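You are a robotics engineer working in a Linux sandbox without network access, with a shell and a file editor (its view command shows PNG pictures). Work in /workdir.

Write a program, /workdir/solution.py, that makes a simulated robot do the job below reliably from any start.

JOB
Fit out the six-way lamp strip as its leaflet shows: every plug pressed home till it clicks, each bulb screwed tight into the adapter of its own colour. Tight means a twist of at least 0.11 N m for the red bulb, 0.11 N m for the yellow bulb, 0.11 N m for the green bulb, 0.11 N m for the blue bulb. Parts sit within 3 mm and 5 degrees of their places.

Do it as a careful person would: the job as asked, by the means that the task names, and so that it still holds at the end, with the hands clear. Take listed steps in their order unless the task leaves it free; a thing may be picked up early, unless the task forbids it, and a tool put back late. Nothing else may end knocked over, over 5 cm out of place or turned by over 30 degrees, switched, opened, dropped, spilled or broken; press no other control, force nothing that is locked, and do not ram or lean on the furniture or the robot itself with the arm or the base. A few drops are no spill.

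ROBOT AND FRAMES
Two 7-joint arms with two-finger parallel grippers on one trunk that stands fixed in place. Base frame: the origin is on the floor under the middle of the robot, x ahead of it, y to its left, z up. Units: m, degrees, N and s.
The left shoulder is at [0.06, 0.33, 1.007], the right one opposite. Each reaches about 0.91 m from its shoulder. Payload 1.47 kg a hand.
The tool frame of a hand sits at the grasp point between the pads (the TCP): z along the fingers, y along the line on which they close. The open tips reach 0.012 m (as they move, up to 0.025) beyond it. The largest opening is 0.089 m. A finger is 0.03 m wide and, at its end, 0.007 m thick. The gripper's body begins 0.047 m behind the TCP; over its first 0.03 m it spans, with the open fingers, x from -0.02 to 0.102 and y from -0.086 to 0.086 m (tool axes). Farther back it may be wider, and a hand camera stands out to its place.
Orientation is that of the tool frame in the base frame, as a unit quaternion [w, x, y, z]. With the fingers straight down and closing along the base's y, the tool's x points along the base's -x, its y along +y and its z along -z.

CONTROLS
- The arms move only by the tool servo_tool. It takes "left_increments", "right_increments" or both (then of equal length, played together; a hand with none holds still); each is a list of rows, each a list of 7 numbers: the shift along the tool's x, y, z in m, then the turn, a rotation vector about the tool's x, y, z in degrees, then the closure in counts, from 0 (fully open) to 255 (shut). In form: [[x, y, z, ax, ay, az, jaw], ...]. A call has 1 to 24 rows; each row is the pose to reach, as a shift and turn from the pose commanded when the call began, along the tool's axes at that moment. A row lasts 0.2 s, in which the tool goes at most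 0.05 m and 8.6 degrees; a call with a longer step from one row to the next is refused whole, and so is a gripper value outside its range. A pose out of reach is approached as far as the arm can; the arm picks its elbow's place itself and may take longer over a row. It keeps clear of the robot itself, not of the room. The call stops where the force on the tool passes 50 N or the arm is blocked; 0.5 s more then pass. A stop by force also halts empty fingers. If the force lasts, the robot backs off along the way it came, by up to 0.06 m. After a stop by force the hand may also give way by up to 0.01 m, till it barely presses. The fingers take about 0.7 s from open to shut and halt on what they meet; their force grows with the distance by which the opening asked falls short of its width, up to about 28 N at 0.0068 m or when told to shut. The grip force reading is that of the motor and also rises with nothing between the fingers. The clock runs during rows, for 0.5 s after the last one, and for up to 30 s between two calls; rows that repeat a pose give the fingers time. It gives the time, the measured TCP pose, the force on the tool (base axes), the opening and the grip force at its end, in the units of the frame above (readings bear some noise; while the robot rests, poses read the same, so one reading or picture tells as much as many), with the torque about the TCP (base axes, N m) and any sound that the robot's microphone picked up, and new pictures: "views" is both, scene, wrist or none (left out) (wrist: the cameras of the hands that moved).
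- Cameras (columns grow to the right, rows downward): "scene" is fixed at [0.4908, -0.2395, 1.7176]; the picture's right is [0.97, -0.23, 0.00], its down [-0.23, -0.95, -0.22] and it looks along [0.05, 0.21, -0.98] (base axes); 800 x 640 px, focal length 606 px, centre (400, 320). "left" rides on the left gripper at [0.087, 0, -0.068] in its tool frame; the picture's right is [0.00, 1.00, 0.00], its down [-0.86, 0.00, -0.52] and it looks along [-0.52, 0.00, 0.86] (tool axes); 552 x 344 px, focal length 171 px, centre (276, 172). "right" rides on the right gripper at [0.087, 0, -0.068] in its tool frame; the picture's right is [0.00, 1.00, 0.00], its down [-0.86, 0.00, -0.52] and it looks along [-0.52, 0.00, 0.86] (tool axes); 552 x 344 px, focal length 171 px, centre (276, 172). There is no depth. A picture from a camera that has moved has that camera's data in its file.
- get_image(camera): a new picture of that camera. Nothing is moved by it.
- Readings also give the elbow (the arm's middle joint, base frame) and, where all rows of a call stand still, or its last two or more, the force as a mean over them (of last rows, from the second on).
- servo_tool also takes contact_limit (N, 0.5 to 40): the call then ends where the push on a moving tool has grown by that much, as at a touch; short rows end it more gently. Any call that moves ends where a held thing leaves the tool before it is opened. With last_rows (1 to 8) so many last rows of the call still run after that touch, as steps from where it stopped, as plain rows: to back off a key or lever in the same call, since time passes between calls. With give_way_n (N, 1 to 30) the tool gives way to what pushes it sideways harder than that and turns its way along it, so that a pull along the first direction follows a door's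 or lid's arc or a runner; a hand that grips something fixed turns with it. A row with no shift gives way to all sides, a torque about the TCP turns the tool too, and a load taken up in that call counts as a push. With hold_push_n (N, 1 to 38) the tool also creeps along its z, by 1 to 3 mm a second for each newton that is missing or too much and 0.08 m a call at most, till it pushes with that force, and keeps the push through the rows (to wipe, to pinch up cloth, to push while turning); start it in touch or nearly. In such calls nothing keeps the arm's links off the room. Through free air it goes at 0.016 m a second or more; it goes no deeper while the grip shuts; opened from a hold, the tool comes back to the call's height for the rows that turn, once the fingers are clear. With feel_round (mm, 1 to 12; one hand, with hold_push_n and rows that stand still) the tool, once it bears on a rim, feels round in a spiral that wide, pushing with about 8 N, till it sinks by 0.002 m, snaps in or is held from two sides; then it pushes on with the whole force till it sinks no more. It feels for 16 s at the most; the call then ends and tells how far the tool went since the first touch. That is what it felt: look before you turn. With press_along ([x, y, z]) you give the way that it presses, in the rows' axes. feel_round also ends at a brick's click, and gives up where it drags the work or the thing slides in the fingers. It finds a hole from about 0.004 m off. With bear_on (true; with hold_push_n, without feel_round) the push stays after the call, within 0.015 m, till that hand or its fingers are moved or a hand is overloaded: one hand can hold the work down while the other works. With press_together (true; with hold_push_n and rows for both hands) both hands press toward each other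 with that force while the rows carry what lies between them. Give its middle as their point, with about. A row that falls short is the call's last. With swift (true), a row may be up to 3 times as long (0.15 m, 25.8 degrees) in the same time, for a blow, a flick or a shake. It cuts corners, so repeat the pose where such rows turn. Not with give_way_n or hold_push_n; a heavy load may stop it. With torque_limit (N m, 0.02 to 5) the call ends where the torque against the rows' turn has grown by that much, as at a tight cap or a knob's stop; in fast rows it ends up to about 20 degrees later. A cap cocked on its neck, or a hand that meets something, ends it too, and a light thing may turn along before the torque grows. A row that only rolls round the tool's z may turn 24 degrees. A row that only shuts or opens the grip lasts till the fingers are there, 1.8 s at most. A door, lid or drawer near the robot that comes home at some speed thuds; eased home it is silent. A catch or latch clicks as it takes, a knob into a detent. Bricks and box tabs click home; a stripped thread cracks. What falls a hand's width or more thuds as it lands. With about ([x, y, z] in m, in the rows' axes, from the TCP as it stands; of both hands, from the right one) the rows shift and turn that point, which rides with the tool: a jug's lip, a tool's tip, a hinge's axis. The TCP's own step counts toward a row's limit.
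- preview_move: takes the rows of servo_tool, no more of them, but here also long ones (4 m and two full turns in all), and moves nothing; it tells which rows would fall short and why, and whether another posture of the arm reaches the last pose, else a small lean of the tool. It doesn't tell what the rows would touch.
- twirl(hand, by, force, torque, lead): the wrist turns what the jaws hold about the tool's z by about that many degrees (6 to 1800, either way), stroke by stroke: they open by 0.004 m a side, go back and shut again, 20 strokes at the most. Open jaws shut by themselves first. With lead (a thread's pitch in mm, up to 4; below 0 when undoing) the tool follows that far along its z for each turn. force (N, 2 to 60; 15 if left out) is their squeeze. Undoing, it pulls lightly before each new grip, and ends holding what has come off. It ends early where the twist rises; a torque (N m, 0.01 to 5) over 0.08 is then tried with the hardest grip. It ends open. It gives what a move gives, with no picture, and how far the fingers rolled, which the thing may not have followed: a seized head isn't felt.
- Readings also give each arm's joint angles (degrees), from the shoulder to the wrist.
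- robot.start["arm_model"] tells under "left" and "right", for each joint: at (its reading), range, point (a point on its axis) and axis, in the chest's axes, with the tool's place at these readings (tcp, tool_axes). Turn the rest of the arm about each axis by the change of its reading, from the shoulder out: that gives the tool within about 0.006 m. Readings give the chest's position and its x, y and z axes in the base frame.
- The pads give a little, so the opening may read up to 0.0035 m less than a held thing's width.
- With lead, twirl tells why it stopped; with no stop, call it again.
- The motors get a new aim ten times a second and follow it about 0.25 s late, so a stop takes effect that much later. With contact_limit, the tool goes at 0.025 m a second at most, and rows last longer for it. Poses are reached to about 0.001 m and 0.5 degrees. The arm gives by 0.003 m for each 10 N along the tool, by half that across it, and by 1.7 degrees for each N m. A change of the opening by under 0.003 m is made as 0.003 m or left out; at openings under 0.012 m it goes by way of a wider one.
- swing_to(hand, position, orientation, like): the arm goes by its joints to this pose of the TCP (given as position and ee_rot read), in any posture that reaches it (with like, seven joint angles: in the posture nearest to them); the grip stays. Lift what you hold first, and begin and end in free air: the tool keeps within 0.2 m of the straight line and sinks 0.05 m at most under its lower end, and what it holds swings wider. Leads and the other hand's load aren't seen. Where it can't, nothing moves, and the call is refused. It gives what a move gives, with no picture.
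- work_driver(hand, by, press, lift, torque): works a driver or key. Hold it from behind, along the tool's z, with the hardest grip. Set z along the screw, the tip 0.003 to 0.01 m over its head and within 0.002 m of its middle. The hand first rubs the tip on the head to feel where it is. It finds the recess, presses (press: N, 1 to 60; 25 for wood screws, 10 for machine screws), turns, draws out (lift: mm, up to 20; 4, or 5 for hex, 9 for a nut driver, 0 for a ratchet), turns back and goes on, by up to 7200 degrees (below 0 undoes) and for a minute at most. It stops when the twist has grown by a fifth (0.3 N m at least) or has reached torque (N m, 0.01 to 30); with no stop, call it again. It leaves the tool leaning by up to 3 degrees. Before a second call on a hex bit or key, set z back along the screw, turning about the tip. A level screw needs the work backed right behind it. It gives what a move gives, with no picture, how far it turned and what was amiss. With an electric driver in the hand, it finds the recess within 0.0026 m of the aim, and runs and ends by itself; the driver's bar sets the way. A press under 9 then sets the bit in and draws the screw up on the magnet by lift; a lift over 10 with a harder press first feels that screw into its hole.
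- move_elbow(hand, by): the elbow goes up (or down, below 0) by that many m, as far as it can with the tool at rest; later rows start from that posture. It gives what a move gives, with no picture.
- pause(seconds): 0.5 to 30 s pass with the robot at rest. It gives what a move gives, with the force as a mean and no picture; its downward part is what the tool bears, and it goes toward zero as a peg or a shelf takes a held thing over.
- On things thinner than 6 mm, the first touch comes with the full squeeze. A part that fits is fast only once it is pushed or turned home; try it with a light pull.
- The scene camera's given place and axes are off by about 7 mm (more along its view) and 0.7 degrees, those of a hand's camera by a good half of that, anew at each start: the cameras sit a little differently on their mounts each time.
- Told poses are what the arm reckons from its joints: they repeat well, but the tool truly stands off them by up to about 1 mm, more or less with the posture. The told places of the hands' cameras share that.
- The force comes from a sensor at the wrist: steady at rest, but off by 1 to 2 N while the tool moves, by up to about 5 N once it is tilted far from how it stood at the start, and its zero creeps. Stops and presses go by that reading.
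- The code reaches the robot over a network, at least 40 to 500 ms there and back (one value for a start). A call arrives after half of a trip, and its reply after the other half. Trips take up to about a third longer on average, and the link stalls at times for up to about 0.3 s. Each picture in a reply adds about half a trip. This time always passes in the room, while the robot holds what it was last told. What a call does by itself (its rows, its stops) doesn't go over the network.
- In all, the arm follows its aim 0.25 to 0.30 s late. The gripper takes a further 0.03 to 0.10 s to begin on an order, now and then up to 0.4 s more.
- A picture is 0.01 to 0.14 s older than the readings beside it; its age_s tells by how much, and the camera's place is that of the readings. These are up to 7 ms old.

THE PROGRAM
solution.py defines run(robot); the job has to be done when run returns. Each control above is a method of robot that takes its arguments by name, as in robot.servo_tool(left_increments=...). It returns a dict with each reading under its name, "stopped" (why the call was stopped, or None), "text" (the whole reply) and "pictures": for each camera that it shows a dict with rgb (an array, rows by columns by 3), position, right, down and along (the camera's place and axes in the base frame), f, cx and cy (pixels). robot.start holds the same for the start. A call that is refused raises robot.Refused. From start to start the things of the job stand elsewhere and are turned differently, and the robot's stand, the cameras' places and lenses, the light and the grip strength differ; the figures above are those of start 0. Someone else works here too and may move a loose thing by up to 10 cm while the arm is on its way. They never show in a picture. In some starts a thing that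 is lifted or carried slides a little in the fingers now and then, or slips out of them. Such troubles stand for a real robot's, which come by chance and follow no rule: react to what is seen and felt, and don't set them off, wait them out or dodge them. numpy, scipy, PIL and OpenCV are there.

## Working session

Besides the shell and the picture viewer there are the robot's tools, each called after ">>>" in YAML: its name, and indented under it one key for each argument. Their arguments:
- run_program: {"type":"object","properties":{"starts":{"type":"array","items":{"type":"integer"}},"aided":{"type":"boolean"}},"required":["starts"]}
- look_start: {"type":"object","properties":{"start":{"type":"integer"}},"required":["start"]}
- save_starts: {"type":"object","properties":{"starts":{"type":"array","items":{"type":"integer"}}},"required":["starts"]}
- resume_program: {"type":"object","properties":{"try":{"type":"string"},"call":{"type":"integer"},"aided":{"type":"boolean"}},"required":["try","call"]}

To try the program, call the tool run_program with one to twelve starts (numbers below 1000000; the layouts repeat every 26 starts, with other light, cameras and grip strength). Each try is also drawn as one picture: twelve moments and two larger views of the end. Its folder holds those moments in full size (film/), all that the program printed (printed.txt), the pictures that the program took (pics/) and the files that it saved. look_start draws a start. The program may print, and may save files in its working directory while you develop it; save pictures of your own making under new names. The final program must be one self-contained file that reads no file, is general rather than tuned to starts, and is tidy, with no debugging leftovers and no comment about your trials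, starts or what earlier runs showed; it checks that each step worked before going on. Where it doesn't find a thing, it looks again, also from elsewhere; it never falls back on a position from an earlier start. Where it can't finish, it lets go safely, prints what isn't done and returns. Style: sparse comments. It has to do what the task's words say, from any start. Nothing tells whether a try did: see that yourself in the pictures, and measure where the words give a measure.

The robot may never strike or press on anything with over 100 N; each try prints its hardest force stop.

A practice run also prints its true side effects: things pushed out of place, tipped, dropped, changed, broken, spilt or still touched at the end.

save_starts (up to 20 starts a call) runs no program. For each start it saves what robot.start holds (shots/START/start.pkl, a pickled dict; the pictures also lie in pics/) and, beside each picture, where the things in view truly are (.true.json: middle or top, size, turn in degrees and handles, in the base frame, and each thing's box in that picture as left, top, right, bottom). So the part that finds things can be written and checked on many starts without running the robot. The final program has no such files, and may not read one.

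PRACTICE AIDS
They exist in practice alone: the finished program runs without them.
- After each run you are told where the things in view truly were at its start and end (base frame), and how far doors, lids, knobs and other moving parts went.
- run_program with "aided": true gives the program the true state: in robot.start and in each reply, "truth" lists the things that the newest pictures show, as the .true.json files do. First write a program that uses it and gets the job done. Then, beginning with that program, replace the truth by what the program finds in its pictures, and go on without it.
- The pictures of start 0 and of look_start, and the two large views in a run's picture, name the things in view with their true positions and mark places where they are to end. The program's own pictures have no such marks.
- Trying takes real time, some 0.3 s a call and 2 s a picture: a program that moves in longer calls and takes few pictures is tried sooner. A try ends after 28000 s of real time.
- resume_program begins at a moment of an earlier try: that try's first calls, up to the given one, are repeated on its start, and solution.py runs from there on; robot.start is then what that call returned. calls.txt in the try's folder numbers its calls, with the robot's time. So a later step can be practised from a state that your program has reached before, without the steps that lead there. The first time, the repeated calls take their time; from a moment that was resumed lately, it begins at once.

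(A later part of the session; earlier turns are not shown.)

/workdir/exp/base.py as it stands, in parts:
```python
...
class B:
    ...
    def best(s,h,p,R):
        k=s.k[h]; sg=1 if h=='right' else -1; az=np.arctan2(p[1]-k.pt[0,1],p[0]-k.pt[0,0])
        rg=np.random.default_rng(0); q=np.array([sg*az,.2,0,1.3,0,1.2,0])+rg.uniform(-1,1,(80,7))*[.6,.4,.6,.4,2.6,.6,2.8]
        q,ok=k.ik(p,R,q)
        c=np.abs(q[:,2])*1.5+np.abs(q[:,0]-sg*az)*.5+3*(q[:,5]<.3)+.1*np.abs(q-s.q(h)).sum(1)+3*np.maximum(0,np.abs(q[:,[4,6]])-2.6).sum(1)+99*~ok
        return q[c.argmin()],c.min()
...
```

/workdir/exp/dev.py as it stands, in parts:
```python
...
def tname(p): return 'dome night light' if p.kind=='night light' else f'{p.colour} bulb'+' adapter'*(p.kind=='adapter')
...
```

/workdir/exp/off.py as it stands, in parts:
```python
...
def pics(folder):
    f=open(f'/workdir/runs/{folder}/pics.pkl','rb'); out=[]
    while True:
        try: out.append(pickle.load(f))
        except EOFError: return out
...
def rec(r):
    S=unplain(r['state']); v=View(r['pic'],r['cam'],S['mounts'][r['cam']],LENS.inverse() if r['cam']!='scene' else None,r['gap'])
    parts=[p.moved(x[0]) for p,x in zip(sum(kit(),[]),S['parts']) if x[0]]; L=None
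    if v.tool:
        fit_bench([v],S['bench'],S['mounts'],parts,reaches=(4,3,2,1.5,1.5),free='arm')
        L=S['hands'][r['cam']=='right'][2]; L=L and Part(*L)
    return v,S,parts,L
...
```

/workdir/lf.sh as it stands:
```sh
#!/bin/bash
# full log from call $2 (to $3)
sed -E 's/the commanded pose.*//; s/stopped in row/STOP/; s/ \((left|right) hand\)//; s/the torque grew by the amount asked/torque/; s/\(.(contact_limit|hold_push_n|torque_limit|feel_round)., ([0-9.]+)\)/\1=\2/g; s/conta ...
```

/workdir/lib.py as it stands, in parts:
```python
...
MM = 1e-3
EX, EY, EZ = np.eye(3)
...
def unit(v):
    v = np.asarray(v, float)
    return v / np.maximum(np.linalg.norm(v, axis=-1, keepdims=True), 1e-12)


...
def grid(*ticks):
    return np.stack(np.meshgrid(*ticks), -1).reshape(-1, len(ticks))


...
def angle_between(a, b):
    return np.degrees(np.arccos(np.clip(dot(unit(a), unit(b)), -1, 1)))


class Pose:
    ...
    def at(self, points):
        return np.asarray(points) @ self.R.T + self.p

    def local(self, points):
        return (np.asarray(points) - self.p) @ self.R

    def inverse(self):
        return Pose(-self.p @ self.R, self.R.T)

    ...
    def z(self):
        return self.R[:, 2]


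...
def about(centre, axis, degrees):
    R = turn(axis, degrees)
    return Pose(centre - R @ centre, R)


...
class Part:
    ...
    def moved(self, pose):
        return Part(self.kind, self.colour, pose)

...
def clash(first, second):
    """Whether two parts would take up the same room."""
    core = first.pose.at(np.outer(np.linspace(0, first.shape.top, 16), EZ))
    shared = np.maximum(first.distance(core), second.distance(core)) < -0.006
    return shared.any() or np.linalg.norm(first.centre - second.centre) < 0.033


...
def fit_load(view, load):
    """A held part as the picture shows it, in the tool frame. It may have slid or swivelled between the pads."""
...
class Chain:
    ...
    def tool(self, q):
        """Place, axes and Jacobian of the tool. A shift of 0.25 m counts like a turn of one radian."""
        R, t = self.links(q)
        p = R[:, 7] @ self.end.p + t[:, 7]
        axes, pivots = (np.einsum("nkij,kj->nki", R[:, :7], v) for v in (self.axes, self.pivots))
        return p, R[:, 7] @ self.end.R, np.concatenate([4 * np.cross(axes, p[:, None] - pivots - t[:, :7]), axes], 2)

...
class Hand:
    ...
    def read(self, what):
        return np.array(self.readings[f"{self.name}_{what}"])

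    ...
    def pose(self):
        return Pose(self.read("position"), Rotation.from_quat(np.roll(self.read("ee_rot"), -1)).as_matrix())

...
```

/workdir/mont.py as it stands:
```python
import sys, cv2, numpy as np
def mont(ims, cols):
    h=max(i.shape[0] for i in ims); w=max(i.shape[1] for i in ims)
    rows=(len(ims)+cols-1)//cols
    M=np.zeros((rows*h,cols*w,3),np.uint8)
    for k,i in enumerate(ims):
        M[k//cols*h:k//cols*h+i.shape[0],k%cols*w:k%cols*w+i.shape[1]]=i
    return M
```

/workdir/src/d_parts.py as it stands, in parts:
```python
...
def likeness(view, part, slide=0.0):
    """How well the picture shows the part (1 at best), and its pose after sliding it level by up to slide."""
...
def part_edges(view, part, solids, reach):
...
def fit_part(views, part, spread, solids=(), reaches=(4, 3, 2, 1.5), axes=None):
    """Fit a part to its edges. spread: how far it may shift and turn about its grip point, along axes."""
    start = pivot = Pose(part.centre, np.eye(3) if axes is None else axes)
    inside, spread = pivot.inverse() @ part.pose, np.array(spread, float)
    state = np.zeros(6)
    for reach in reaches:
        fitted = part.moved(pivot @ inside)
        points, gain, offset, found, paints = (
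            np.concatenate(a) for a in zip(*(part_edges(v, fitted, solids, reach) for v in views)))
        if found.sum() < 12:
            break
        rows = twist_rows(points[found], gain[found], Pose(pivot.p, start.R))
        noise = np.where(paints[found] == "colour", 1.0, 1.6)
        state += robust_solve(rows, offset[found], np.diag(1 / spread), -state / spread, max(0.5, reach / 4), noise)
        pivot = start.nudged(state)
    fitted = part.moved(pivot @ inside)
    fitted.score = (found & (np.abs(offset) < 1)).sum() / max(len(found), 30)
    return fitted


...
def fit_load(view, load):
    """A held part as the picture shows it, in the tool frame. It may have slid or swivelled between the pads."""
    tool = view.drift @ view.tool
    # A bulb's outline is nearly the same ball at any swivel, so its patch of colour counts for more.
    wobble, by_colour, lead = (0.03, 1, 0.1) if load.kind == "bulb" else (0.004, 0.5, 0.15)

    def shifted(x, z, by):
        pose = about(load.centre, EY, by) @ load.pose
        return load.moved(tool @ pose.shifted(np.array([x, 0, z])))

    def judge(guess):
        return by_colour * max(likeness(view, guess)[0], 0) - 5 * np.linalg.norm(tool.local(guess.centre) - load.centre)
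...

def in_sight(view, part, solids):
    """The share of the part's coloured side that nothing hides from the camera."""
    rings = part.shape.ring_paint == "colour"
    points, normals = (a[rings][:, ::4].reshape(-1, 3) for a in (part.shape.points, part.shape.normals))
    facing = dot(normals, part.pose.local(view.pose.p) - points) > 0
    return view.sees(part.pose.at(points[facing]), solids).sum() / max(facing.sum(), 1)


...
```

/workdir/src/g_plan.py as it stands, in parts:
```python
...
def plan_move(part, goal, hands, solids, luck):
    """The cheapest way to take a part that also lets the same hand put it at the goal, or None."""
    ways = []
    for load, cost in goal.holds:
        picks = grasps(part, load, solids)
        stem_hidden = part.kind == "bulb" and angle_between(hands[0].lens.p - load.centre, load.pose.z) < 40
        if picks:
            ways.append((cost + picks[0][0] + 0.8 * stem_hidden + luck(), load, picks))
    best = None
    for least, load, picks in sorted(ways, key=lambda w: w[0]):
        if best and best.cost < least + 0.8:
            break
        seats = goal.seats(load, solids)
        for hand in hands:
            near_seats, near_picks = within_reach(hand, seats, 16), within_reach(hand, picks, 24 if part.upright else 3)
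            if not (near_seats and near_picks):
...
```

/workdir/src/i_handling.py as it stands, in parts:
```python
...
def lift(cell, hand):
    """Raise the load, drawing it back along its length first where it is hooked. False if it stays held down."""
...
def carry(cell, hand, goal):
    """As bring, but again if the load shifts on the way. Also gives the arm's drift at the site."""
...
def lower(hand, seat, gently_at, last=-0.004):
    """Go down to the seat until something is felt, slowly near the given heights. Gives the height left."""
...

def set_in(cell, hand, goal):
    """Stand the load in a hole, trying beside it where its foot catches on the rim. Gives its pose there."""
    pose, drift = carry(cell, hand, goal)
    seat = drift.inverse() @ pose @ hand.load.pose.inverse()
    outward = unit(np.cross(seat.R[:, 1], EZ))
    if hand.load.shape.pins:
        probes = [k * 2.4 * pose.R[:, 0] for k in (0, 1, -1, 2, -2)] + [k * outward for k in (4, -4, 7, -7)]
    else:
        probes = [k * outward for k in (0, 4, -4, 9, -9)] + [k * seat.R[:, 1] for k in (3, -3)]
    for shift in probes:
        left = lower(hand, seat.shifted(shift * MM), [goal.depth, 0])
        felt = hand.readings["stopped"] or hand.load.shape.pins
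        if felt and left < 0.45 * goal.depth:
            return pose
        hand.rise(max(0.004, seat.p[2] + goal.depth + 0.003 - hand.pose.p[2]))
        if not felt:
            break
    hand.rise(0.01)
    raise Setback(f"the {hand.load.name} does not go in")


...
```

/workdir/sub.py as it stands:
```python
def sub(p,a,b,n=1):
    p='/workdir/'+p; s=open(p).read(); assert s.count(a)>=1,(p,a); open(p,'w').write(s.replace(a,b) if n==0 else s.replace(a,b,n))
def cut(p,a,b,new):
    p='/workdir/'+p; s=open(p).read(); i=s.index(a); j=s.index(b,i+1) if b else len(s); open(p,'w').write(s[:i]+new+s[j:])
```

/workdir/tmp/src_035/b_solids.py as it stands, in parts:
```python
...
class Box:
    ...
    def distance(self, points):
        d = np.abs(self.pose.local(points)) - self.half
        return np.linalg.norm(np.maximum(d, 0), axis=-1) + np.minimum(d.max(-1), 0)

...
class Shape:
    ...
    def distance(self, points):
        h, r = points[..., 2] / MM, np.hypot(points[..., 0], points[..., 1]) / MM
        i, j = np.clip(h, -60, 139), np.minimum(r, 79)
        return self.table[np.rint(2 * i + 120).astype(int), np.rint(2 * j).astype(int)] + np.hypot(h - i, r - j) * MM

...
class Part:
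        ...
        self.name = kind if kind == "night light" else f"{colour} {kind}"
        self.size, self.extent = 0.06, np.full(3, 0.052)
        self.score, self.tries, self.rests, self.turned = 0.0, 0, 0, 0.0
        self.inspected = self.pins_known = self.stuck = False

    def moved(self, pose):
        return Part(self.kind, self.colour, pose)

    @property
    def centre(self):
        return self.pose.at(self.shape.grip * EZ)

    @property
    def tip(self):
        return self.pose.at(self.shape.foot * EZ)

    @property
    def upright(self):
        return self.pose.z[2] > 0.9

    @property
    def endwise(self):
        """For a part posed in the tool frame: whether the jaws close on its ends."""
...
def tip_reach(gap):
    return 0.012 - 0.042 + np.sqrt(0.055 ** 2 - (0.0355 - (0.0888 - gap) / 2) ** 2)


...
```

```bash
cd /workdir && W=150 ./lf.sh 035_start63 16 50 | grep -v "found" | cut -c1-150;  W=150 ./lf.sh 035_start77 19 50 | grep -v found | grep -v "servo [12] "
```

```text
16 40 look 10 drift [0. 0. 0.]
16 40 0.4s
16 40 review blue bulb [ 593.9 -269.8 749.4] tilt 78 ERR [-0.1 0.2 0.4] tilt 78 yaw -143.0 pins 40/-0
16 40 inspect blue bulb [ 593.9 -269.8 749.4] tilt 78 ERR [-0.1 0.2 0.4] tilt 78 yaw -143.0 pins 40/-0
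16 40 NOTE pick blue bulb right cost 1.54 sl-50 d10 op57 ->23
17 42.6 r servo 1 [ 611.7 -336.2 792.3] g 56.8 F [-1.0,0.8,0.8] T [-0.18,-0.12,-0.06] 
18 44.1 r swing 0 [ 622.6 -304.2 807.7] g 56.8 F [-0.9,0.0,0.9] T [-0.07,-0.14,-0.05] [ -2 44 -5 79 23 78 -145]
19 44 look 10 drift [-0. 0. 0.]
19 44 review blue bulb [ 593.9 -269.7 749.4] tilt 78 ERR [-0.1 0.3 0.4] tilt 78 yaw -143.0 pins 40/-0
20 47.3 r servo 12 cl=6 [ 607.8 -286.1 763.9] g 56.8 F [-0.6,-0.1,0.8] T [-0.05,-0.1,-0.04] 
21 48.8 r servo 1 [ 607.8 -286.2 763.9] g 43.5 F [-0.6,0.0,1.0] T [-0.08,-0.09,-0.03] 
22 50.0 r servo 3 [ 607.2 -286.1 804.1] g 43.5 F [-0.7,0.0,0.6] T [-0.07,-0.11,-0.03] 
23 50 look 26 drift [-0.5 -0. -0.1]
23 50 load [-0.3 -0. 12.3] [-44.1 0.2 -36.6] blue bulb [ 593.1 -269.6 790.3] tilt 79 ERR [0.1 0.4 1.3] tilt 78 yaw -143.0 pins 40/-0
24 56.2 r swing 0 [ 541.5 -145.1 824.2] g 43.5 F [-1.4,0.2,1.0] T [-0.18,-0.07,-0.14] [ 4 16 7 133 92 37 21]
25 57.4 r swing 0 [ 532.2 -128. 825.8] g 43.5 F [-1.6,0.1,0.8] T [-0.15,-0.08,-0.14] [ 6 14 10 135 103 32 41]
26 57 look 0 drift [-0. -0. -0.]
26 57 load [-0.2 0. 12.4] [-44.1 0.3 -36.6] blue bulb [ 537.4 -119.9 802.2] tilt 0 ERR [ 0.4 -0.9 0.2] tilt 1 yaw -43.0 pins 150/0
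27 61.0 r servo 19 cl=3 [ 533. -128.1 810.2] g 43.5 F [-1.6,-0.3,1.6] T [-0.21,-0.04,-0.11] STOP 11: force; 
27 61 lower -> 17.9
28 61.8 r servo 1 [ 532.7 -127.7 818.2] g 43.5 F [-1.4,0.3,1.0] T [-0.19,-0.07,-0.13] 
29 63.7 r servo 16 cl=3 [ 534.2 -125.1 812.8] g 43.5 F [-1.7,-0.4,1.2] T [-0.16,-0.08,-0.13] STOP 6: force; 
29 64 lower -> 20.5
30 64.5 r servo 1 [ 534. -124.7 818.2] g 43.5 F [-1.4,0.1,0.7] T [-0.14,-0.08,-0.13] 
31 66.8 r servo 16 cl=3 [ 531.3 -131.1 810.6] g 43.5 F [-0.7,0.9,1.9] T [-0.11,-0.12,-0.15] STOP 8: force; 
31 67 lower -> 18.3
32 67.6 r servo 1 [ 530. -131.7 817.5] g 43.5 F [-1.5,0.3,0.8] T [-0.16,-0.09,-0.14] 
33 69.3 r servo 16 cl=3 [ 536.1 -120.5 815.8] g 43.5 F [-1.3,-0.1,1.4] T [-0.14,-0.08,-0.13] STOP 4: force; 
33 69 lower -> 23.5
34 70.0 r servo 1 [ 536.1 -120.6 819.4] g 43.5 F [-1.4,0.1,0.8] T [-0.14,-0.08,-0.13] 
35 72.7 r servo 18 cl=3 [ 529.1 -135.7 814.6] g 43.5 F [-0.1,0.8,2.6] T [-0.12,-0.14,-0.13] STOP 8: force; 
35 73 lower -> 22.3
36 73.4 r servo 1 [ 527.6 -137. 817.4] g 43.5 F [-1.2,0.2,0.8] T [-0.16,-0.06,-0.11] 
37 75.7 r servo 17 cl=3 [ 529.5 -127.8 812.6] g 43.5 F [-0.7,-0.5,1.4] T [-0.19,-0.1,-0.13] STOP 8: force; 
37 76 lower -> 20.3
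38 76.5 r servo 1 [ 528.7 -127.6 818.2] g 43.5 F [-1.5,0.1,0.8] T [-0.16,-0.09,-0.14] 
39 78.7 r servo 16 cl=3 [ 534.4 -129.8 810. ] g 43.5 F [-1.8,-0.4,1.8] T [-0.25,-0.03,-0.14] STOP 8: force; 
39 79 lower -> 17.7
40 79.5 r servo 1 [ 534.3 -129.4 818.1] g 43.5 F [-1.3,0.2,0.9] T [-0.17,-0.07,-0.12] 
41 80.2 r servo 1 [ 534.4 -129.8 827.7] g 43.5 F [-1.4,0.5,0.9] T [-0.19,-0.08,-0.15] 
41 80 SETBACK the blue bulb does not go in
41 80 == checkpoint
42 81.0 r swing 0 [ 532.7 -128. 826.1] g 43.5 F [-1.5,0.0,0.8] T [-0.14,-0.08,-0.13] [ 6 14 10 135 102 33 42]
43 81 look 0 drift [ 0. -0. 0.]
43 81 load [-0.2 0. 12.4] [-44.1 0.3 -36.6] blue bulb [ 538. -119.9 802.7] tilt 0 ERR [-0. -0.9 0.7] tilt 1 yaw -43.0 pins 150/0
44 84.8 r servo 19 cl=3 [ 533.3 -128. 810.1] g 43.5 F [-1.9,-0.2,1.4] T [-0.21,-0.08,-0.16] STOP 11: force; 
44 85 lower -> 17.8
45 85.5 r servo 1 [ 532.6 -127.7 818.4] g 43.5 F [-1.2,0.1,0.9] T [-0.16,-0.05,-0.11] 
46 87.4 r servo 16 cl=3 [ 533.5 -124.8 812.7] g 43.5 F [-1.6,0.0,1.3] T [-0.21,-0.06,-0.13] STOP 7: force; 
46 87 lower -> 20.4
47 88.2 r servo 1 [ 533.5 -124.6 818.1] g 43.5 F [-1.4,0.3,0.7] T [-0.17,-0.08,-0.14] 
48 90.5 r servo 16 cl=3 [ 531.3 -131.2 810.2] g 43.5 F [-0.6,0.9,2.3] T [-0.14,-0.09,-0.13] STOP 8: force; 
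48 90 lower -> 17.9
49 91.3 r servo 1 [ 530.9 -131.5 817.8] g 43.5 F [-1.1,0.1,0.8] T [-0.14,-0.05,-0.09] 
50 93.1 r servo 16 cl=3 [ 536.9 -120.6 816. ] g 43.5 F [-1.1,0.1,1.3] T [-0.16,-0.09,-0.12] STOP 5: force; 
50 93 lower -> 23.7
19 58.8 l servo 12 cl=6 [450.3 -49. 768.1] g 56.8 F [0.4,0.4,0.4] T [-0.07,0.08,-0.01] 
21 61.9 l servo 3 [449.7 -48.6 808.1] g 44.4 F [0.0,0.5,-0.2] T [-0.06,0.0,-0.03] 
22 62 look 57 drift [-1. -0.5 -0.6]
22 62 load [-1.3 -0. 18. ] [56.8 -0.1 -7.2] green bulb [457.9 -63.7 788.1] tilt 79 ERR [ 0.9 -1.7 -0.9] tilt 78 yaw -78.0 pins -174/-0
23 64.6 l swing 0 [487.3 -56.3 838.1] g 44.4 F [0.5,-0.2,-0.2] T [0.02,0.05,0.05] [ 93 44 -44 100 -22 54 136]
24 66.2 l swing 0 [524.7 -62.3 821.3] g 44.4 F [1.7,-0.3,-0.4] T [0.03,0.0,0.19] [ 88 66 -37 80 -47 75 131]
25 66 look 56 drift [-0.9 -0.3 -0.3]
25 66 load [-3.9 -0. 24. ] [ 48.7 -0.1 -30.2] green bulb [547.5 -43.9 800.5] tilt 25 ERR [10.5 7.1 -3.5] tilt 1 yaw -119.0 pins 148/-8
26 69.6 l swing 0 [524.7 -62.3 827.6] g 44.4 F [1.3,-0.3,-0.1] T [0.0,0.08,0.14] [ 84 56 -32 85 -45 70 127]
27 70.6 l swing 0 [523.8 -62.3 833.2] g 44.4 F [0.4,-0.3,0.1] T [0.0,0.07,0.07] [ 79 48 -28 90 -42 64 123]
28 71 look 187 drift [-1.2 -0.1 -0.3]
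28 71 load [-1.8 -0.1 20. ] [ 48.7 -0.1 -30.2] green bulb [536.6 -52.3 806. ] tilt 0 ERR [ 6.6 4.7 -5. ] tilt 24 yaw -117.0 pins 150/0
29 74.9 l servo 20 cl=3 [526.7 -61.5 813.8] g 44.4 F [0.8,0.3,0.9] T [-0.02,0.08,0.05] STOP 12: force; 
29 75 lower -> 17.7
31 78.2 l servo 16 cl=3 [524.3 -63.7 813.6] g 44.4 F [0.6,0.0,0.5] T [0.0,0.07,0.06] STOP 8: force; 
31 78 lower -> 17.5
33 81.6 l servo 16 cl=3 [530.6 -57.3 813.2] g 44.4 F [1.3,0.5,1.1] T [-0.01,0.07,0.07] STOP 8: force; 
33 82 lower -> 17.1
35 85.2 l servo 16 cl=3 [519.9 -67.4 813.6] g 44.4 F [1.0,-0.3,1.1] T [0.0,0.11,0.11] STOP 8: force; 
35 85 lower -> 17.5
37 89.2 l servo 16 cl=3 [535. -54.8 811.3] g 44.4 F [2.0,0.8,1.6] T [0.01,0.07,0.1] STOP 9: force; 
37 89 lower -> 15.2
39 92.7 l servo 16 cl=3 [528.1 -63.5 813.2] g 44.4 F [0.9,-0.5,0.4] T [0.03,0.1,0.13] STOP 8: force; 
39 93 lower -> 17.1
41 96.0 l servo 16 cl=3 [525. -58.5 813.1] g 44.4 F [0.8,-0.1,0.5] T [0.02,0.09,0.1] STOP 8: force; 
41 96 lower -> 17.0
43 98 SETBACK the green bulb does not go in
43 98 == checkpoint
44 98.9 l swing 0 [525.9 -60.9 830. ] g 44.4 F [1.1,-0.4,-0.3] T [0.03,0.08,0.12] [ 78 48 -28 90 -43 63 124]
45 99 look 189 drift [-1. -0.1 -0.3]
45 99 load [-1.2 -0.1 19.3] [ 48.7 0. -30.2] green bulb [537.9 -51.7 803.5] tilt 0 ERR [ 6.9 4.3 -4.5] tilt 27 yaw -117.0 pins 150/-0
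46 103.0 l servo 19 cl=3 [526.7 -61.3 812.9] g 44.4 F [0.9,0.0,0.8] T [-0.03,0.09,0.08] STOP 11: force; 
46 103 lower -> 17.7
48 106.4 l servo 16 cl=3 [524.6 -63.4 812.4] g 44.4 F [0.7,0.1,0.1] T [-0.03,0.08,0.05] STOP 8: force; 
48 106 lower -> 17.2
50 109.8 l servo 16 cl=3 [529.5 -57.2 811.5] g 44.4 F [0.6,-0.5,-0.1] T [0.04,0.06,0.09] STOP 8: force; 
50 110 lower -> 16.3
```

```bash
cd /workdir && export PYTHONPATH=$PYTHONPATH:exp OMP_NUM_THREADS=1 && cat exp/t36.py; python3 exp/t36.py 'runs/03[45]*' | grep -v "^$" | awk 'NF>0' | cut -c1-150 | awk '{print}' | head -5; python3 exp/t36.py 'runs/03[45]*' | wc -l; W=150 ./lf.sh 035_start63 56 75 | grep -v "found" | grep -v "servo [12] "; cat exp/t37.py
```

```text
import glob,re,collections,sys
H=collections.defaultdict(list)
for f in sorted(glob.glob(sys.argv[1])):
    L=open(f+'/log.txt').read().split('\n'); kind=None
    for i,l in enumerate(L):
        if 'NOTE pick' in l: kind=l.split('->')[1]+('b' if 'bulb' in l else 'p')
        if ' lower ->' in l and kind and not kind.startswith('31'):
            H[kind].append((float(l.split()[-1]),'stopped' in L[i-1],f[-2:],l.split()[0]))
for k,v in H.items():
    s=[x[0] for x in v if x[1]]; print(k,len(v),'stopped %.1f..%.1f'%(min(s),sorted(s)[-1]),'high',[(x[0],x[2],x[3]) for x in v if x[0]>2],'free',[(x[0],x[2],x[3]) for x in v if not x[1]])
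19p 112 stopped -2.1..17.2 high [(2.1, '52', '91'), (2.7, '60', '33'), (2.2, '60', '50'), (17.2, '63', '233'), (17.1, '63', '235'), (2.6, '63', '237')
14p 50 stopped -2.6..5.5 high [(5.5, '58', '180')] free []
14b 93 stopped -3.1..5.9 high [(2.3, '72', '375'), (2.1, '56', '661'), (5.9, '65', '406'), (2.7, '76', '384')] free [(-4.8, '60', '427'), (-3.9, '60',
23b 69 stopped -2.0..23.8 high [(20.2, '56', '28'), (20.9, '56', '30'), (18.8, '56', '32'), (21.2, '56', '34'), (13.2, '56', '36'), (20.2, '56', '38')
4
56 102.5 r servo 16 cl=3 [ 534.5 -129.6 810.1] g 43.5 F [-1.6,-0.1,1.4] T [-0.21,-0.04,-0.12] STOP 8: force; 
56 102 lower -> 17.8
59 109.8 r swing 0 [511.1 -53.6 812.6] g 43.5 F [-0.6,-0.1,0.6] T [-0.06,-0.1,-0.04] [ 20 30 2 103 28 61 -130]
60 110 look 142 drift [-0.5 0.6 -0.2]
60 110 load [-0.2 0. 12.4] [-44.3 0.4 -36.3] blue bulb [495.3 -38. 798.7] tilt 79 ERR [-0.7 1. 1.7] tilt 78 yaw -138.0 pins 45/-0
61 113.3 r servo 13 cl=3 [511.8 -55.2 788.5] g 43.5 F [-0.6,0.1,1.2] T [-0.06,-0.08,-0.03] STOP 10: force; 
61 113 lower -> 0.7
63 115.4 r servo 3 [511.9 -55.2 838.7] g 52.4 F [-1.1,0.1,0.5] T [-0.08,-0.14,-0.04] 
64 117.5 r swing 0 [ 250.3 -507.7 1010.6] g 52.4 F [-0.8,0.3,0.5] T [-0.12,-0.11,-0.03] [ -46 -21 -3 129 6 97 -121]
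65 119.6 r swing 0 [ 72.8 -659.1 1096.8] g 52.4 F [0.2,0.1,0.0] T [-0.03,0.03,0.0] [ -76 -29 -8 122 -4 86 -116]
66 120 3.8s
66 120 == checkpoint
66 120 plan lay_down 0 green bulb right cost 2.16 slant 0 roll 0 open 88 2.3s
67 128.5 r swing 0 [ 529.8 -309.6 839.3] g 52.4 F [-0.5,0.1,0.1] T [-0.03,-0.06,0.0] [ -29 13 29 126 3 44 -147]
68 130.2 r swing 0 [ 571.8 -249.8 807.5] g 52.4 F [-0.5,0.3,0.3] T [-0.08,-0.07,-0.01] [ -28 24 34 122 2 34 -150]
69 130 look 43 drift [-0.3 0.4 -0. ]
70 133.8 r swing 0 [ 500.4 -235.3 815. ] g 52.4 F [0.2,0.1,-0.3] T [-0.03,0.05,0.0] [ 0 12 11 129 1 42 -18]
71 134 look 17 drift [-0.8 -0.6 -0.1]
71 134 0.4s
71 134 review green bulb [ 537.5 -213.1 748.7] tilt 78 ERR [-0.5 0.9 -0.3] tilt 78 yaw -117.0 pins -162/-0
71 134 inspect green bulb [ 537.5 -213.1 748.7] tilt 78 ERR [-0.5 0.9 -0.3] tilt 78 yaw -117.0 pins -162/-0
71 134 NOTE pick green bulb right cost 1.48 END op88 ->14
73 139.2 r swing 0 [ 540.1 -212.7 803.7] g 88.3 F [0.4,-0.3,-0.6] T [0.03,0.09,-0.01] [ 23 24 -10 112 4 54 -8]
74 139 look 22 drift [-1. -1.4 -0.2]
74 139 review green bulb [ 537.5 -212.9 748.8] tilt 78 ERR [-0.5 1.1 -0.2] tilt 78 yaw -117.0 pins -162/-0
75 142.4 r servo 12 cl=6 [ 532.5 -214. 755.3] g 88.3 F [0.5,-0.4,-0.1] T [0.04,0.09,-0.02] 
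from off import *
data=pickle.load(open('/workdir/tmp/bulbs.pkl','rb')); res={}
rng=np.random.default_rng(0)
for f,r in data[int(sys.argv[1])::2]:
    v,S,parts,load=rec(r)
    def sl(p): z=p.pose.z; return np.degrees(np.arctan2(z[0],-z[2]))
    ref=sl(fit_load(v,load))
    if abs(ref-sl(load))>4: print('changed',f[-2:],r['n'],round(sl(load)),round(ref))
    if ref>20: continue
    for by in (rng.choice([-12,12]),rng.choice([-35,35])):
        e=sl(fit_load(v,load.moved(about(load.centre,EY,by)@load.pose)))-ref
        res.setdefault(abs(by),[]).append(abs(e))
        if abs(e)>6: print('miss',f[-2:],r['n'],load.colour,round(ref),by,round(e))
print({k:np.percentile(v,[50,90]) for k,v in res.items()})
```

```bash
cd /workdir && export PYTHONPATH=$PYTHONPATH:exp OMP_NUM_THREADS=1 && python3 exp/pv.py 035_start56:22,25,350 035_start77:22,25,28
```

```text
(no output)
```

View /workdir/tmp/a.png

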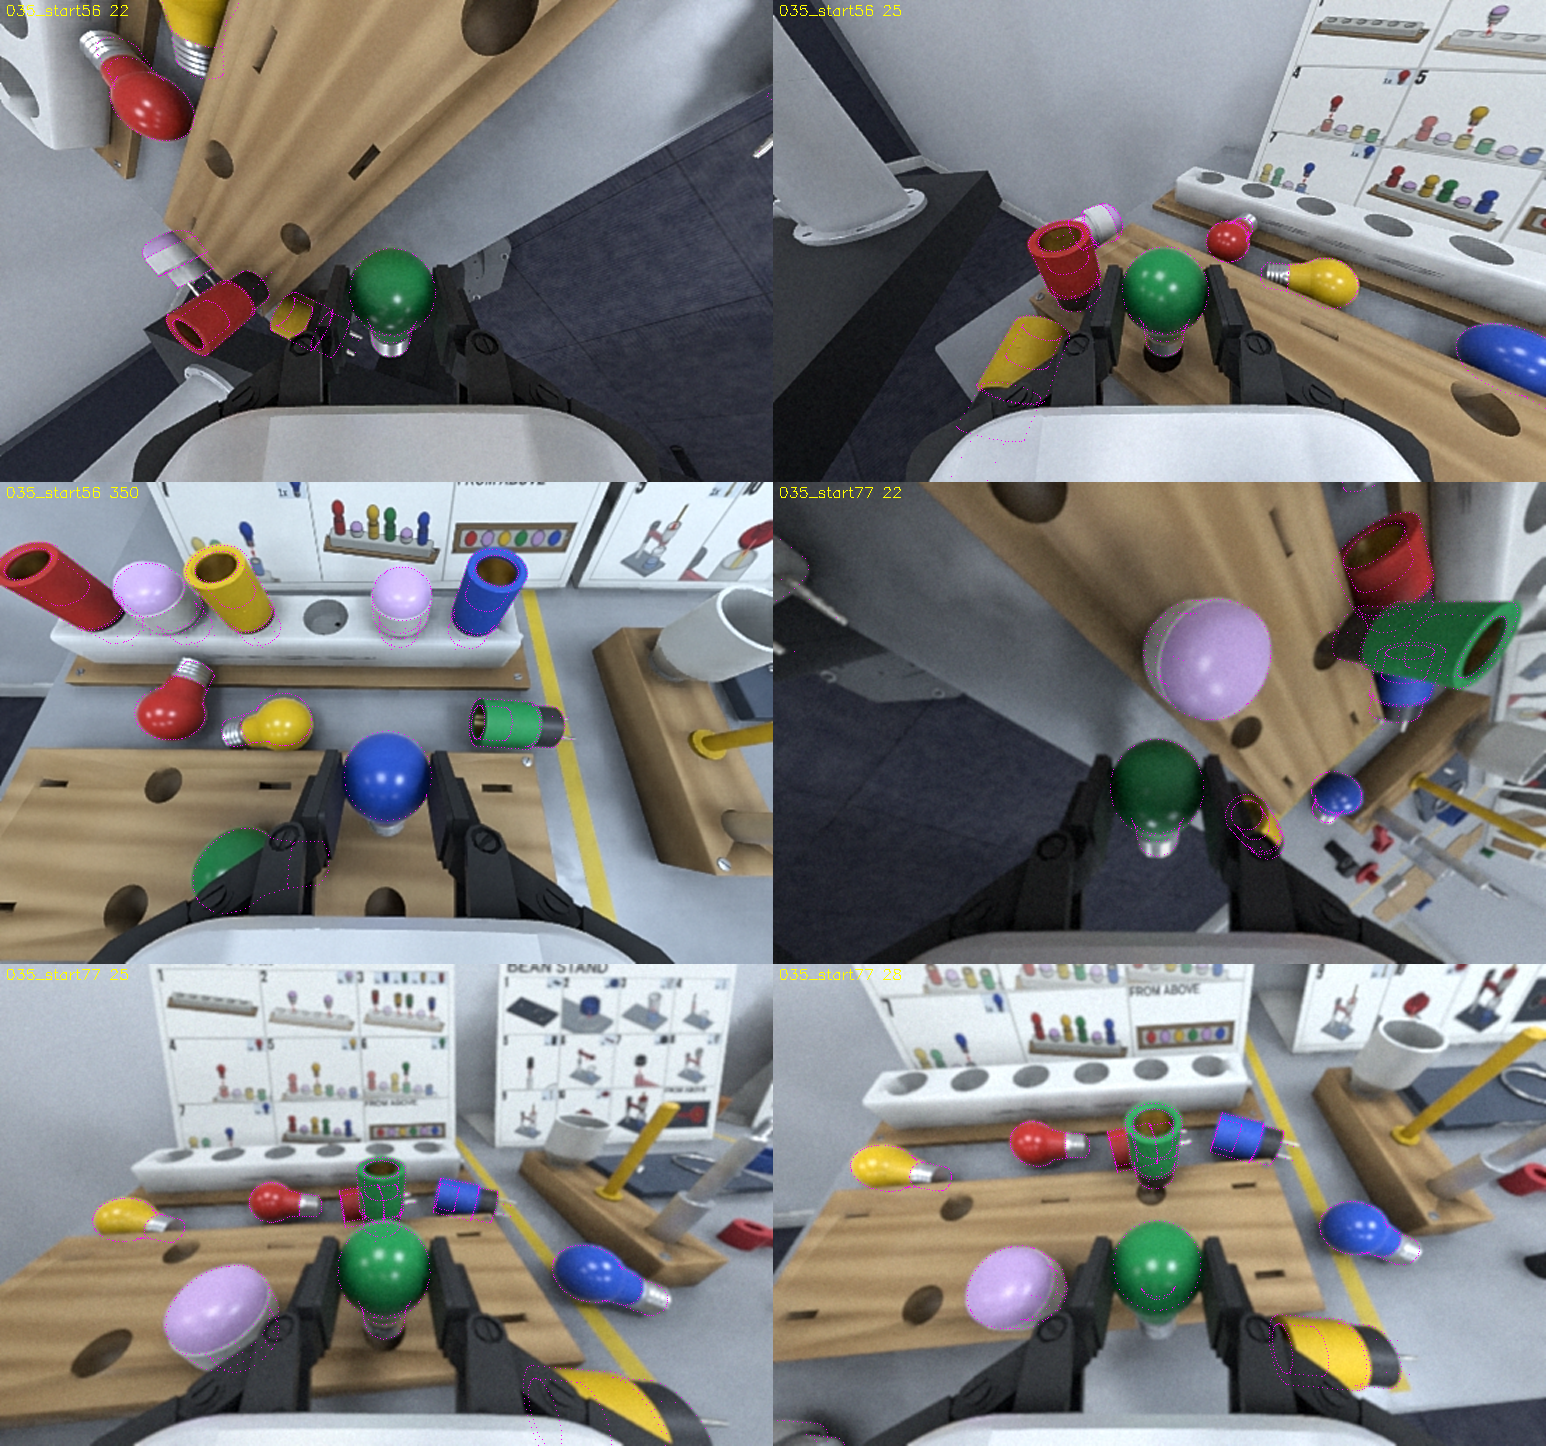

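```bash
cd /workdir && export PYTHONPATH=$PYTHONPATH:exp OMP_NUM_THREADS=1 && cat > exp/t42a.py <<'E'
from off import *
out=[]
def sl(p): z=p.pose.z; return np.degrees(np.arctan2(z[0],-z[2]))
for f in sorted(glob.glob('/workdir/runs/03[0145]_*')):
    f=os.path.basename(f)
    if not os.path.exists(f'/workdir/runs/{f}/pics.pkl') or f=='035_start69': continue
    for r in pics(f):
        if r['cam']=='scene': continue
        L=r['state']['hands'][r['cam']=='right'][2]
        if not L or L[0]!='bulb' or not r['truth']: continue
        v,S,parts,load=rec(r)
        T=[t for t in r['truth'] if t['name']==tname(load)]
        if load.endwise or not T: continue
        t=T[0]; tool=v.drift@v.tool; best=[]
        for by in np.arange(-60,60,.5):
            p=tool@about(load.centre,EY,by)@load.pose
            best.append((abs(angle_between(p.z,EZ)-t['tilt'])+1e3*np.linalg.norm(p.at(EZ*load.shape.top/2)-t['centre']),by))
        by=min(best)[1]; true=load.moved(about(load.centre,EY,by)@load.pose)
        out.append((f,r,sl(true),min(best)[0]))
pickle.dump(out,open('/workdir/tmp/bulbs2.pkl','wb')); print(len(out),np.histogram([o[2] for o in out],np.arange(-130,131,20))[0],np.percentile([o[3] for o in out],[50,90,100]))
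E
python3 exp/t42a.py
cat > exp/t42.py <<'E'
from off import *
if len(sys.argv)>2: exec(open(sys.argv[2]).read())
data=pickle.load(open('/workdir/tmp/bulbs2.pkl','rb')); res={}
def sl(p): z=p.pose.z; return np.degrees(np.arctan2(z[0],-z[2]))
rng=np.random.default_rng(0); k=0
data=[d for i,d in enumerate(data) if d[3]<6 and (d[2]>30 or i%4==0)]
for f,r,ref,q in data[int(sys.argv[1])::2]:
    v,S,parts,load=rec(r); load=load.moved(about(load.centre,EY,sl(load)-ref)@load.pose); assert abs(sl(load)-ref)<1
    for by in (0,rng.choice([-18,18])):
        e=sl(fit_load(v,load.moved(about(load.centre,EY,by)@load.pose)))-ref
        res.setdefault((ref>30,abs(by)),[]).append(abs(e))
        if abs(e)>7 and by==0: print('false',f[2:3],f[-2:],r['n'],load.colour,round(ref),by,round(e))
for k,v in sorted(res.items()): print(k,len(v),np.percentile(v,[50,90]),(np.array(v)>7).sum())
E
time (python3 exp/t42.py 0 > tmp/o0 & python3 exp/t42.py 1 > tmp/o1; wait); cat tmp/o0 tmp/o1
```

```text
256 [ 0  5 94 76 15  6 24  3  0 10 19  1  3] [  1.4   3.2 114.9]
false 5 56 27 green 81 0 -16
false 5 56 368 blue 78 0 -16
false 5 77 45 green 85 0 -17
(np.False_, 0) 25 [0.3 0.8] 0
(np.False_, np.int64(18)) 25 [1.2 2.6] 1
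(np.True_, 0) 16 [ 0.4 15.9] 3
(np.True_, np.int64(18)) 16 [18.  27.8] 13
false 5 56 25 green 83 0 -16
false 5 56 44 green 82 0 -16
false 5 56 330 blue 73 0 -16
false 5 77 25 green 84 0 -63
false 5 77 66 green 94 0 -73
(np.False_, 0) 26 [0.4 1.2] 0
(np.False_, np.int64(18)) 26 [ 1.4 17.2] 4
(np.True_, 0) 15 [ 0.1 44.4] 5
(np.True_, np.int64(18)) 15 [17.9 44.9] 11
real	1m40.581s
user	3m8.346s
sys	0m0.405s
```

```bash
cd /workdir && export PYTHONPATH=$PYTHONPATH:exp OMP_NUM_THREADS=1 && python3 - <<'E'
from sub import *
sub('src/d_parts.py','''    fitted.score = (found & (np.abs(offset) < 1)).sum() / max(len(found), 30)
''','''    fitted.edges = max(len(found), 30)
    fitted.score = (found & (np.abs(offset) < 1)).sum() / fitted.edges
''')
E
python3 build.py exp/dev.py; cat > exp/t43.py <<'E'
from off import *
data=pickle.load(open('/workdir/tmp/bulbs2.pkl','rb'))
def sl(p): z=p.pose.z; return np.degrees(np.arctan2(z[0],-z[2]))
out=[]
data=[d for i,d in enumerate(data) if d[3]<6 and (d[2]>30 or i%3==0)]
for f,r,ref,q in data[int(sys.argv[1])::2]:
    v,S,parts,load=rec(r); load=load.moved(about(load.centre,EY,sl(load)-ref)@load.pose); tool=v.drift@v.tool; rows=[]
    for by in range(-80,81,8):
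        g=load.moved(tool@about(load.centre,EY,by)@load.pose)
        F=fit_part([v],g,[0.003,0.0003,0.003,.03,.08 if by else .02,.03],(),(8,6,4,3,2,1.5),tool.R)
        P,gain,off,found,paints=part_edges(v,F,(),1.5); ok=found&(np.abs(off)<1); col=paints=='colour'
        rows.append([by,sl(F.moved(tool.inverse()@F.pose))-ref,ok[col].sum(),col.sum(),ok[~col].sum(),(~col).sum(),max(likeness(v,F)[0],0),np.linalg.norm(tool.local(F.centre)-load.centre)])
    out.append((f,r['n'],load.colour,ref,np.array(rows)))
pickle.dump(out,open(f'/workdir/tmp/h{sys.argv[1]}.pkl','wb'))
E
(python3 exp/t43.py 0 & python3 exp/t43.py 1; wait); cat > exp/t44.py <<'E'
import pickle,numpy as np
np.set_printoptions(precision=2,suppress=True,linewidth=200)
D=sum((pickle.load(open(f'/workdir/tmp/h{k}.pkl','rb')) for k in (0,1)),[])
def ev(name,fn):
    res={0:[],1:[]}
    for f,n,c,ref,R in D:
        by,e,a,A,b,B,like,d=R.T; rank=fn(a,A,b,B,like,d); good=np.abs(e)<6
        bad=np.abs(e)>10
        res[int(ref>30)].append(rank[good].max()-rank[bad].max())
    print(name,*[f'| min {np.min(v):.2f} p10 {np.percentile(v,10):.2f} med {np.median(v):.2f} neg {np.mean(np.array(v)<0):.2f}' for v in res.values()])
ev('old',lambda a,A,b,B,l,d:(a+b)/(A+B)+l-5*d)
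for t in (.3,.4,.5,.6,.7):
  for w in (1,2):
    ev(f'count {t} {w}',lambda a,A,b,B,l,d:(a+b-t*(A+B))/70+w*l-5*d)
for t,u in ((.5,.2),(.6,.3),(.7,.3),(.7,.2),(.8,.2)):
    ev(f'split {t} {u}',lambda a,A,b,B,l,d:(a-t*A+b-u*B)/70+l-5*d)
for f,n,c,ref,R in D:
    if (f[-2:],n) in (('56',25),('77',25)): print(f,n,ref); print(R[4:17])
E
python3 exp/t44.py
```

```text
old | min 0.01 p10 0.14 med 0.31 neg 0.00 | min -0.28 p10 -0.23 med -0.02 neg 0.65
count 0.3 1 | min 0.14 p10 0.22 med 0.37 neg 0.00 | min -0.16 p10 -0.13 med 0.01 neg 0.45
count 0.3 2 | min 0.14 p10 0.25 med 0.46 neg 0.00 | min -0.19 p10 -0.16 med 0.01 neg 0.48
count 0.4 1 | min 0.14 p10 0.21 med 0.38 neg 0.00 | min -0.21 p10 -0.11 med 0.04 neg 0.48
count 0.4 2 | min 0.14 p10 0.23 med 0.47 neg 0.00 | min -0.25 p10 -0.13 med 0.04 neg 0.45
count 0.5 1 | min 0.12 p10 0.19 med 0.37 neg 0.00 | min -0.27 p10 -0.16 med 0.02 neg 0.39
count 0.5 2 | min 0.12 p10 0.21 med 0.47 neg 0.00 | min -0.31 p10 -0.15 med 0.02 neg 0.42
count 0.6 1 | min 0.05 p10 0.14 med 0.37 neg 0.00 | min -0.33 p10 -0.24 med 0.01 neg 0.42
count 0.6 2 | min 0.05 p10 0.15 med 0.46 neg 0.00 | min -0.38 p10 -0.25 med 0.00 neg 0.42
count 0.7 1 | min -0.03 p10 0.08 med 0.36 neg 0.03 | min -0.39 p10 -0.31 med -0.02 neg 0.58
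count 0.7 2 | min -0.02 p10 0.08 med 0.45 neg 0.03 | min -0.45 p10 -0.34 med -0.02 neg 0.65
split 0.5 0.2 | min 0.12 p10 0.22 med 0.36 neg 0.00 | min -0.19 p10 -0.14 med 0.03 neg 0.48
split 0.6 0.3 | min 0.06 p10 0.20 med 0.36 neg 0.00 | min -0.24 p10 -0.13 med 0.02 neg 0.45
split 0.7 0.3 | min 0.01 p10 0.17 med 0.35 neg 0.00 | min -0.27 p10 -0.17 med 0.02 neg 0.48
split 0.7 0.2 | min 0.01 p10 0.19 med 0.35 neg 0.00 | min -0.25 p10 -0.14 med 0.02 neg 0.45
split 0.8 0.2 | min -0.05 p10 0.14 med 0.33 neg 0.03 | min -0.28 p10 -0.18 med 0.01 neg 0.48
035_start56 25 82.88183258225703
[[-48.    48.07  35.    64.     0.    14.     0.43   0.  ]
 [-40.    39.92  29.    62.     0.    18.     0.45   0.  ]
 [-32.    31.57  38.    79.     4.    27.     0.47   0.  ]
 [-24.    14.37  42.    86.    25.    33.     0.55   0.  ]
 [-16.    13.74  45.    91.    25.    33.     0.55   0.  ]
 [ -8.    12.39  36.    85.    25.    33.     0.54   0.  ]
 [  0.     0.56  37.    78.    18.    32.     0.61   0.  ]
 [  8.     0.51  36.    79.    18.    32.     0.61   0.  ]
 [ 16.   -16.98  33.    49.     8.     9.     0.68   0.  ]
 [ 24.   -24.2   28.    47.     0.     0.     0.67   0.  ]
 [ 32.   -31.47  25.    41.     0.     0.     0.67   0.  ]
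 [ 40.   -39.91  24.    41.     0.     0.     0.67   0.  ]
 [ 48.   -48.12  24.    41.     0.     0.     0.67   0.  ]]
035_start77 25 83.7542628631822
[[-48.    46.2   29.    66.     0.    23.     0.39   0.  ]
 [-40.    39.69  26.    62.     1.    28.     0.4    0.  ]
 [-32.    34.26  31.    74.     2.    33.     0.42   0.  ]
 [-24.    24.24  32.    77.     1.    33.     0.49   0.  ]
 [-16.    12.33  31.    81.    18.    33.     0.55   0.  ]
 [ -8.    10.66  35.    85.    18.    33.     0.53   0.  ]
 [  0.     0.25  31.    73.     9.    28.     0.58   0.  ]
 [  8.    -6.95  29.    65.     7.    19.     0.62   0.  ]
 [ 16.   -15.37  30.    52.     6.     8.     0.62   0.  ]
 [ 24.   -23.56  24.    49.     0.     0.     0.62   0.  ]
 [ 32.   -31.92  22.    44.     0.     0.     0.64   0.  ]
 [ 40.   -39.94  22.    41.     0.     0.     0.61   0.  ]
 [ 48.   -48.23  25.    49.     0.     0.     0.62   0.  ]]
```

```bash
cd /workdir && export PYTHONPATH=$PYTHONPATH:exp OMP_NUM_THREADS=1 && python3 - <<'E'
from sub import *
sub('src/b_solids.py','''    @property
    def span(self):''','''    @property
    def stem_hidden(self):
        """For a part posed in the tool frame: whether it is a bulb whose globe and the fingers screen its stem."""
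        return self.kind == "bulb" and self.pose.z[0] > 0.5

    @property
    def span(self):''')
sub('src/g_plan.py','''        stem_hidden = part.kind == "bulb" and angle_between(hands[0].lens.p - load.centre, load.pose.z) < 40
''','')
sub('src/g_plan.py','0.8 * stem_hidden','1.0 * load.stem_hidden')
sub('src/g_plan.py','1.0 * load.stem_hidden','load.stem_hidden')
cut('src/d_parts.py','    # A bulb\'s outline is nearly','def in_sight(','''    bulb = load.kind == "bulb"
    wobble, by_colour, lead = (0.03, 1, 0.1) if bulb else (0.004, 0.5, 0.15)
    swivels = np.zeros(1) if load.stem_hidden else np.arange(-84, 85, 12)

    def shifted(x, z, by):
        pose = about(load.centre, EY, by) @ load.pose
        return load.moved(tool @ pose.shifted(np.array([x, 0, z])))

    def judge(guess):
        return by_colour * max(likeness(view, guess)[0], 0) - 5 * np.linalg.norm(tool.local(guess.centre) - load.centre)

    def fit(guess, swivel=0.02 if load.stem_hidden else 0.08):
        found = fit_part([view], guess, [0.003, 0.0003, 0.003, wobble, swivel, wobble], (), (8, 6, 4, 3, 2, 1.5), tool.R)
        # A bulb's globe matches at any swivel, so there it is the number of matched edges that tells.
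        found.rank = judge(found) + ((found.score - 0.4) * found.edges / 70 if bulb else found.score)
        return found

    best = fit(shifted(0, 0, 0), 0.02)
    if best.score < 0.55 or bulb:
        slides = [0] if best.score > 0.55 else np.arange(-0.024, 0.025, 0.006)
        pad = tool.at(grid([-0.012, 0, 0.012], [view.gap / 2], tip_reach(view.gap) - np.arange(0, 0.03, 0.006)))
        guesses = [shifted(*change) for change in grid(slides, slides, swivels)]
        guesses = sorted((g for g in guesses if g.distance(pad).min() < 0.002), key=judge)[-6:]
        if bulb and not load.stem_hidden:
            middle = fit(guesses[-1]).centre if guesses else best.centre
            guesses = [shifted(*(tool.local(middle) - load.centre)[[0, 2]], by) for by in range(-80, 81, 8)]
        other = max(map(fit, [best, *guesses]), key=lambda found: found.rank)
        best = other if other.rank > best.rank + lead else best
    best.pose = tool.inverse() @ best.pose
    return best


''')
E
python3 build.py exp/dev.py; time (python3 exp/t42.py 0 > tmp/o0 & python3 exp/t42.py 1 > tmp/o1; wait); cat tmp/o0 tmp/o1; python3 exp/t36.py 'runs/03[45]*' | cut -c1-1500 | tail -1;  python3 exp/t36.py 'runs/03[45]*' | head -1
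```

```text
(np.False_, 0) 25 [0.3 0.8] 0
(np.False_, np.int64(18)) 25 [1.5 2.9] 0
(np.True_, 0) 16 [0.3 0.8] 0
(np.True_, np.int64(18)) 16 [18.  18.2] 16
(np.False_, 0) 26 [0.4 1.5] 0
(np.False_, np.int64(18)) 26 [1.7 9.4] 3
(np.True_, 0) 15 [0.1 0.5] 0
(np.True_, np.int64(18)) 15 [17.8 18. ] 15
23b 69 stopped -2.0..23.8 high [(20.2, '56', '28'), (20.9, '56', '30'), (18.8, '56', '32'), (21.2, '56', '34'), (13.2, '56', '36'), (20.2, '56', '38'), (20.6, '56', '40'), (20.4, '56', '45'), (21.4, '56', '47'), (19.4, '56', '49'), (21.5, '56', '51'), (14.4, '56', '53'), (20.9, '56', '55'), (21.1, '56', '57'), (20.6, '56', '334'), (20.7, '56', '336'), (19.7, '56', '338'), (20.4, '56', '340'), (17.2, '56', '342'), (20.1, '56', '344'), (20.0, '56', '346'), (20.0, '56', '351'), (19.8, '56', '353'), (19.8, '56', '355'), (19.5, '56', '357'), (17.6, '56', '359'), (19.4, '56', '361'), (19.2, '56', '363'), (4.5, '60', '32'), (17.9, '63', '27'), (20.5, '63', '29'), (18.3, '63', '31'), (23.5, '63', '33'), (22.3, '63', '35'), (20.3, '63', '37'), (17.7, '63', '39'), (17.8, '63', '44'), (20.4, '63', '46'), (17.9, '63', '48'), (23.7, '63', '50'), (23.8, '63', '52'), (20.0, '63', '54'), (17.8, '63', '56'), (17.3, '65', '34'), (22.4, '65', '36'), (3.2, '65', '38'), (3.0, '68', '26'), (3.6, '71', '27'), (4.7, '73', '30'), (16.0, '75', '33'), (2.3, '75', '35'), (17.7, '77', '29'), (17.5, '77', '31'), (17.1, '77', '33'), (17.5, '77', '35'), (15.2, '77', '37'), (17.1, '77', '39'), (17.0, '77', '41'), (17.7, '77', '46'), (17.2, '77', '48'), (16.3, '77', '50'), (15.5, '77', '52'), (15.4, '77', '54'), (15.1, '77', '56'), (14.9, '77', '58')] free []
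19p 112 stopped -2.1..17.2 high [(2.1, '52', '91'), (2.7, '60', '33'), (2.2, '60', '50'), (17.2, '63', '233'), (17.1, '63', '235'), (2.6, '63', '237'), (2.7, '73', '50'), (2.3, '73', '96'), (15.4, '75', '202'), (15.3, '75', '204'), (15.3, '75', '206'), (15.1, '75', '208'), (3.6, '75', '323')] free [(-3.9, '60', '149'), (-3.9, '62', '128')]
real	0m59.654s
user	1m57.126s
sys	0m0.324s
```

```bash
cd /workdir && export PYTHONPATH=$PYTHONPATH:exp OMP_NUM_THREADS=1 && python3 - <<'E'
from sub import *
cut('src/i_handling.py','def set_in(cell, hand, goal):','''        felt = hand.readings''','''def probes(load, pose, seat, heights):
    """Shifts at which to try a hole, in mm. heights: how high the tries so far have stopped."""
    side = seat.R[:, 1]
    outward = unit(np.cross(side, EZ))
    if load.shape.pins:
        yield from [k * 2.4 * pose.R[:, 0] for k in (0, 1, -1, 2, -2)] + [k * outward for k in (4, -4, 7, -7)]
        return
    yield from (0 * side, 4 * outward, -4 * outward, 3 * side, -3 * side)
    # A bulb's tapered foot sinks the deeper the nearer it is to the hole's middle.
    yield 0.65 * ((heights[2] - heights[1]) * outward + (heights[4] - heights[3]) * side) / MM
    yield from (9 * outward, -9 * outward)


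def set_in(cell, hand, goal):
    """Stand the load in a hole, trying beside it where its foot catches on the rim. Gives its pose there."""
    pose, drift = carry(cell, hand, goal)
    seat, heights = drift.inverse() @ pose @ hand.load.pose.inverse(), []
    for shift in probes(hand.load, pose, seat, heights):
        heights.append(lower(hand, seat.shifted(shift * MM), [goal.depth, 0]))
''')
sub('src/i_handling.py','if felt and left < 0.45','if felt and heights[-1] < 0.45')
E
python3 build.py exp/dev.py; sed -n '/^def set_in/,/^def stand_up/p' src/i_handling.py
```

```text
def set_in(cell, hand, goal):
    """Stand the load in a hole, trying beside it where its foot catches on the rim. Gives its pose there."""
    pose, drift = carry(cell, hand, goal)
    seat, heights = drift.inverse() @ pose @ hand.load.pose.inverse(), []
    for shift in probes(hand.load, pose, seat, heights):
        heights.append(lower(hand, seat.shifted(shift * MM), [goal.depth, 0]))
        felt = hand.readings["stopped"] or hand.load.shape.pins
        if felt and heights[-1] < 0.45 * goal.depth:
            return pose
        hand.rise(max(0.004, seat.p[2] + goal.depth + 0.003 - hand.pose.p[2]))
        if not felt:
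            break
    hand.rise(0.01)
    raise Setback(f"the {hand.load.name} does not go in")


def stand_up(cell, hand, goal):
```

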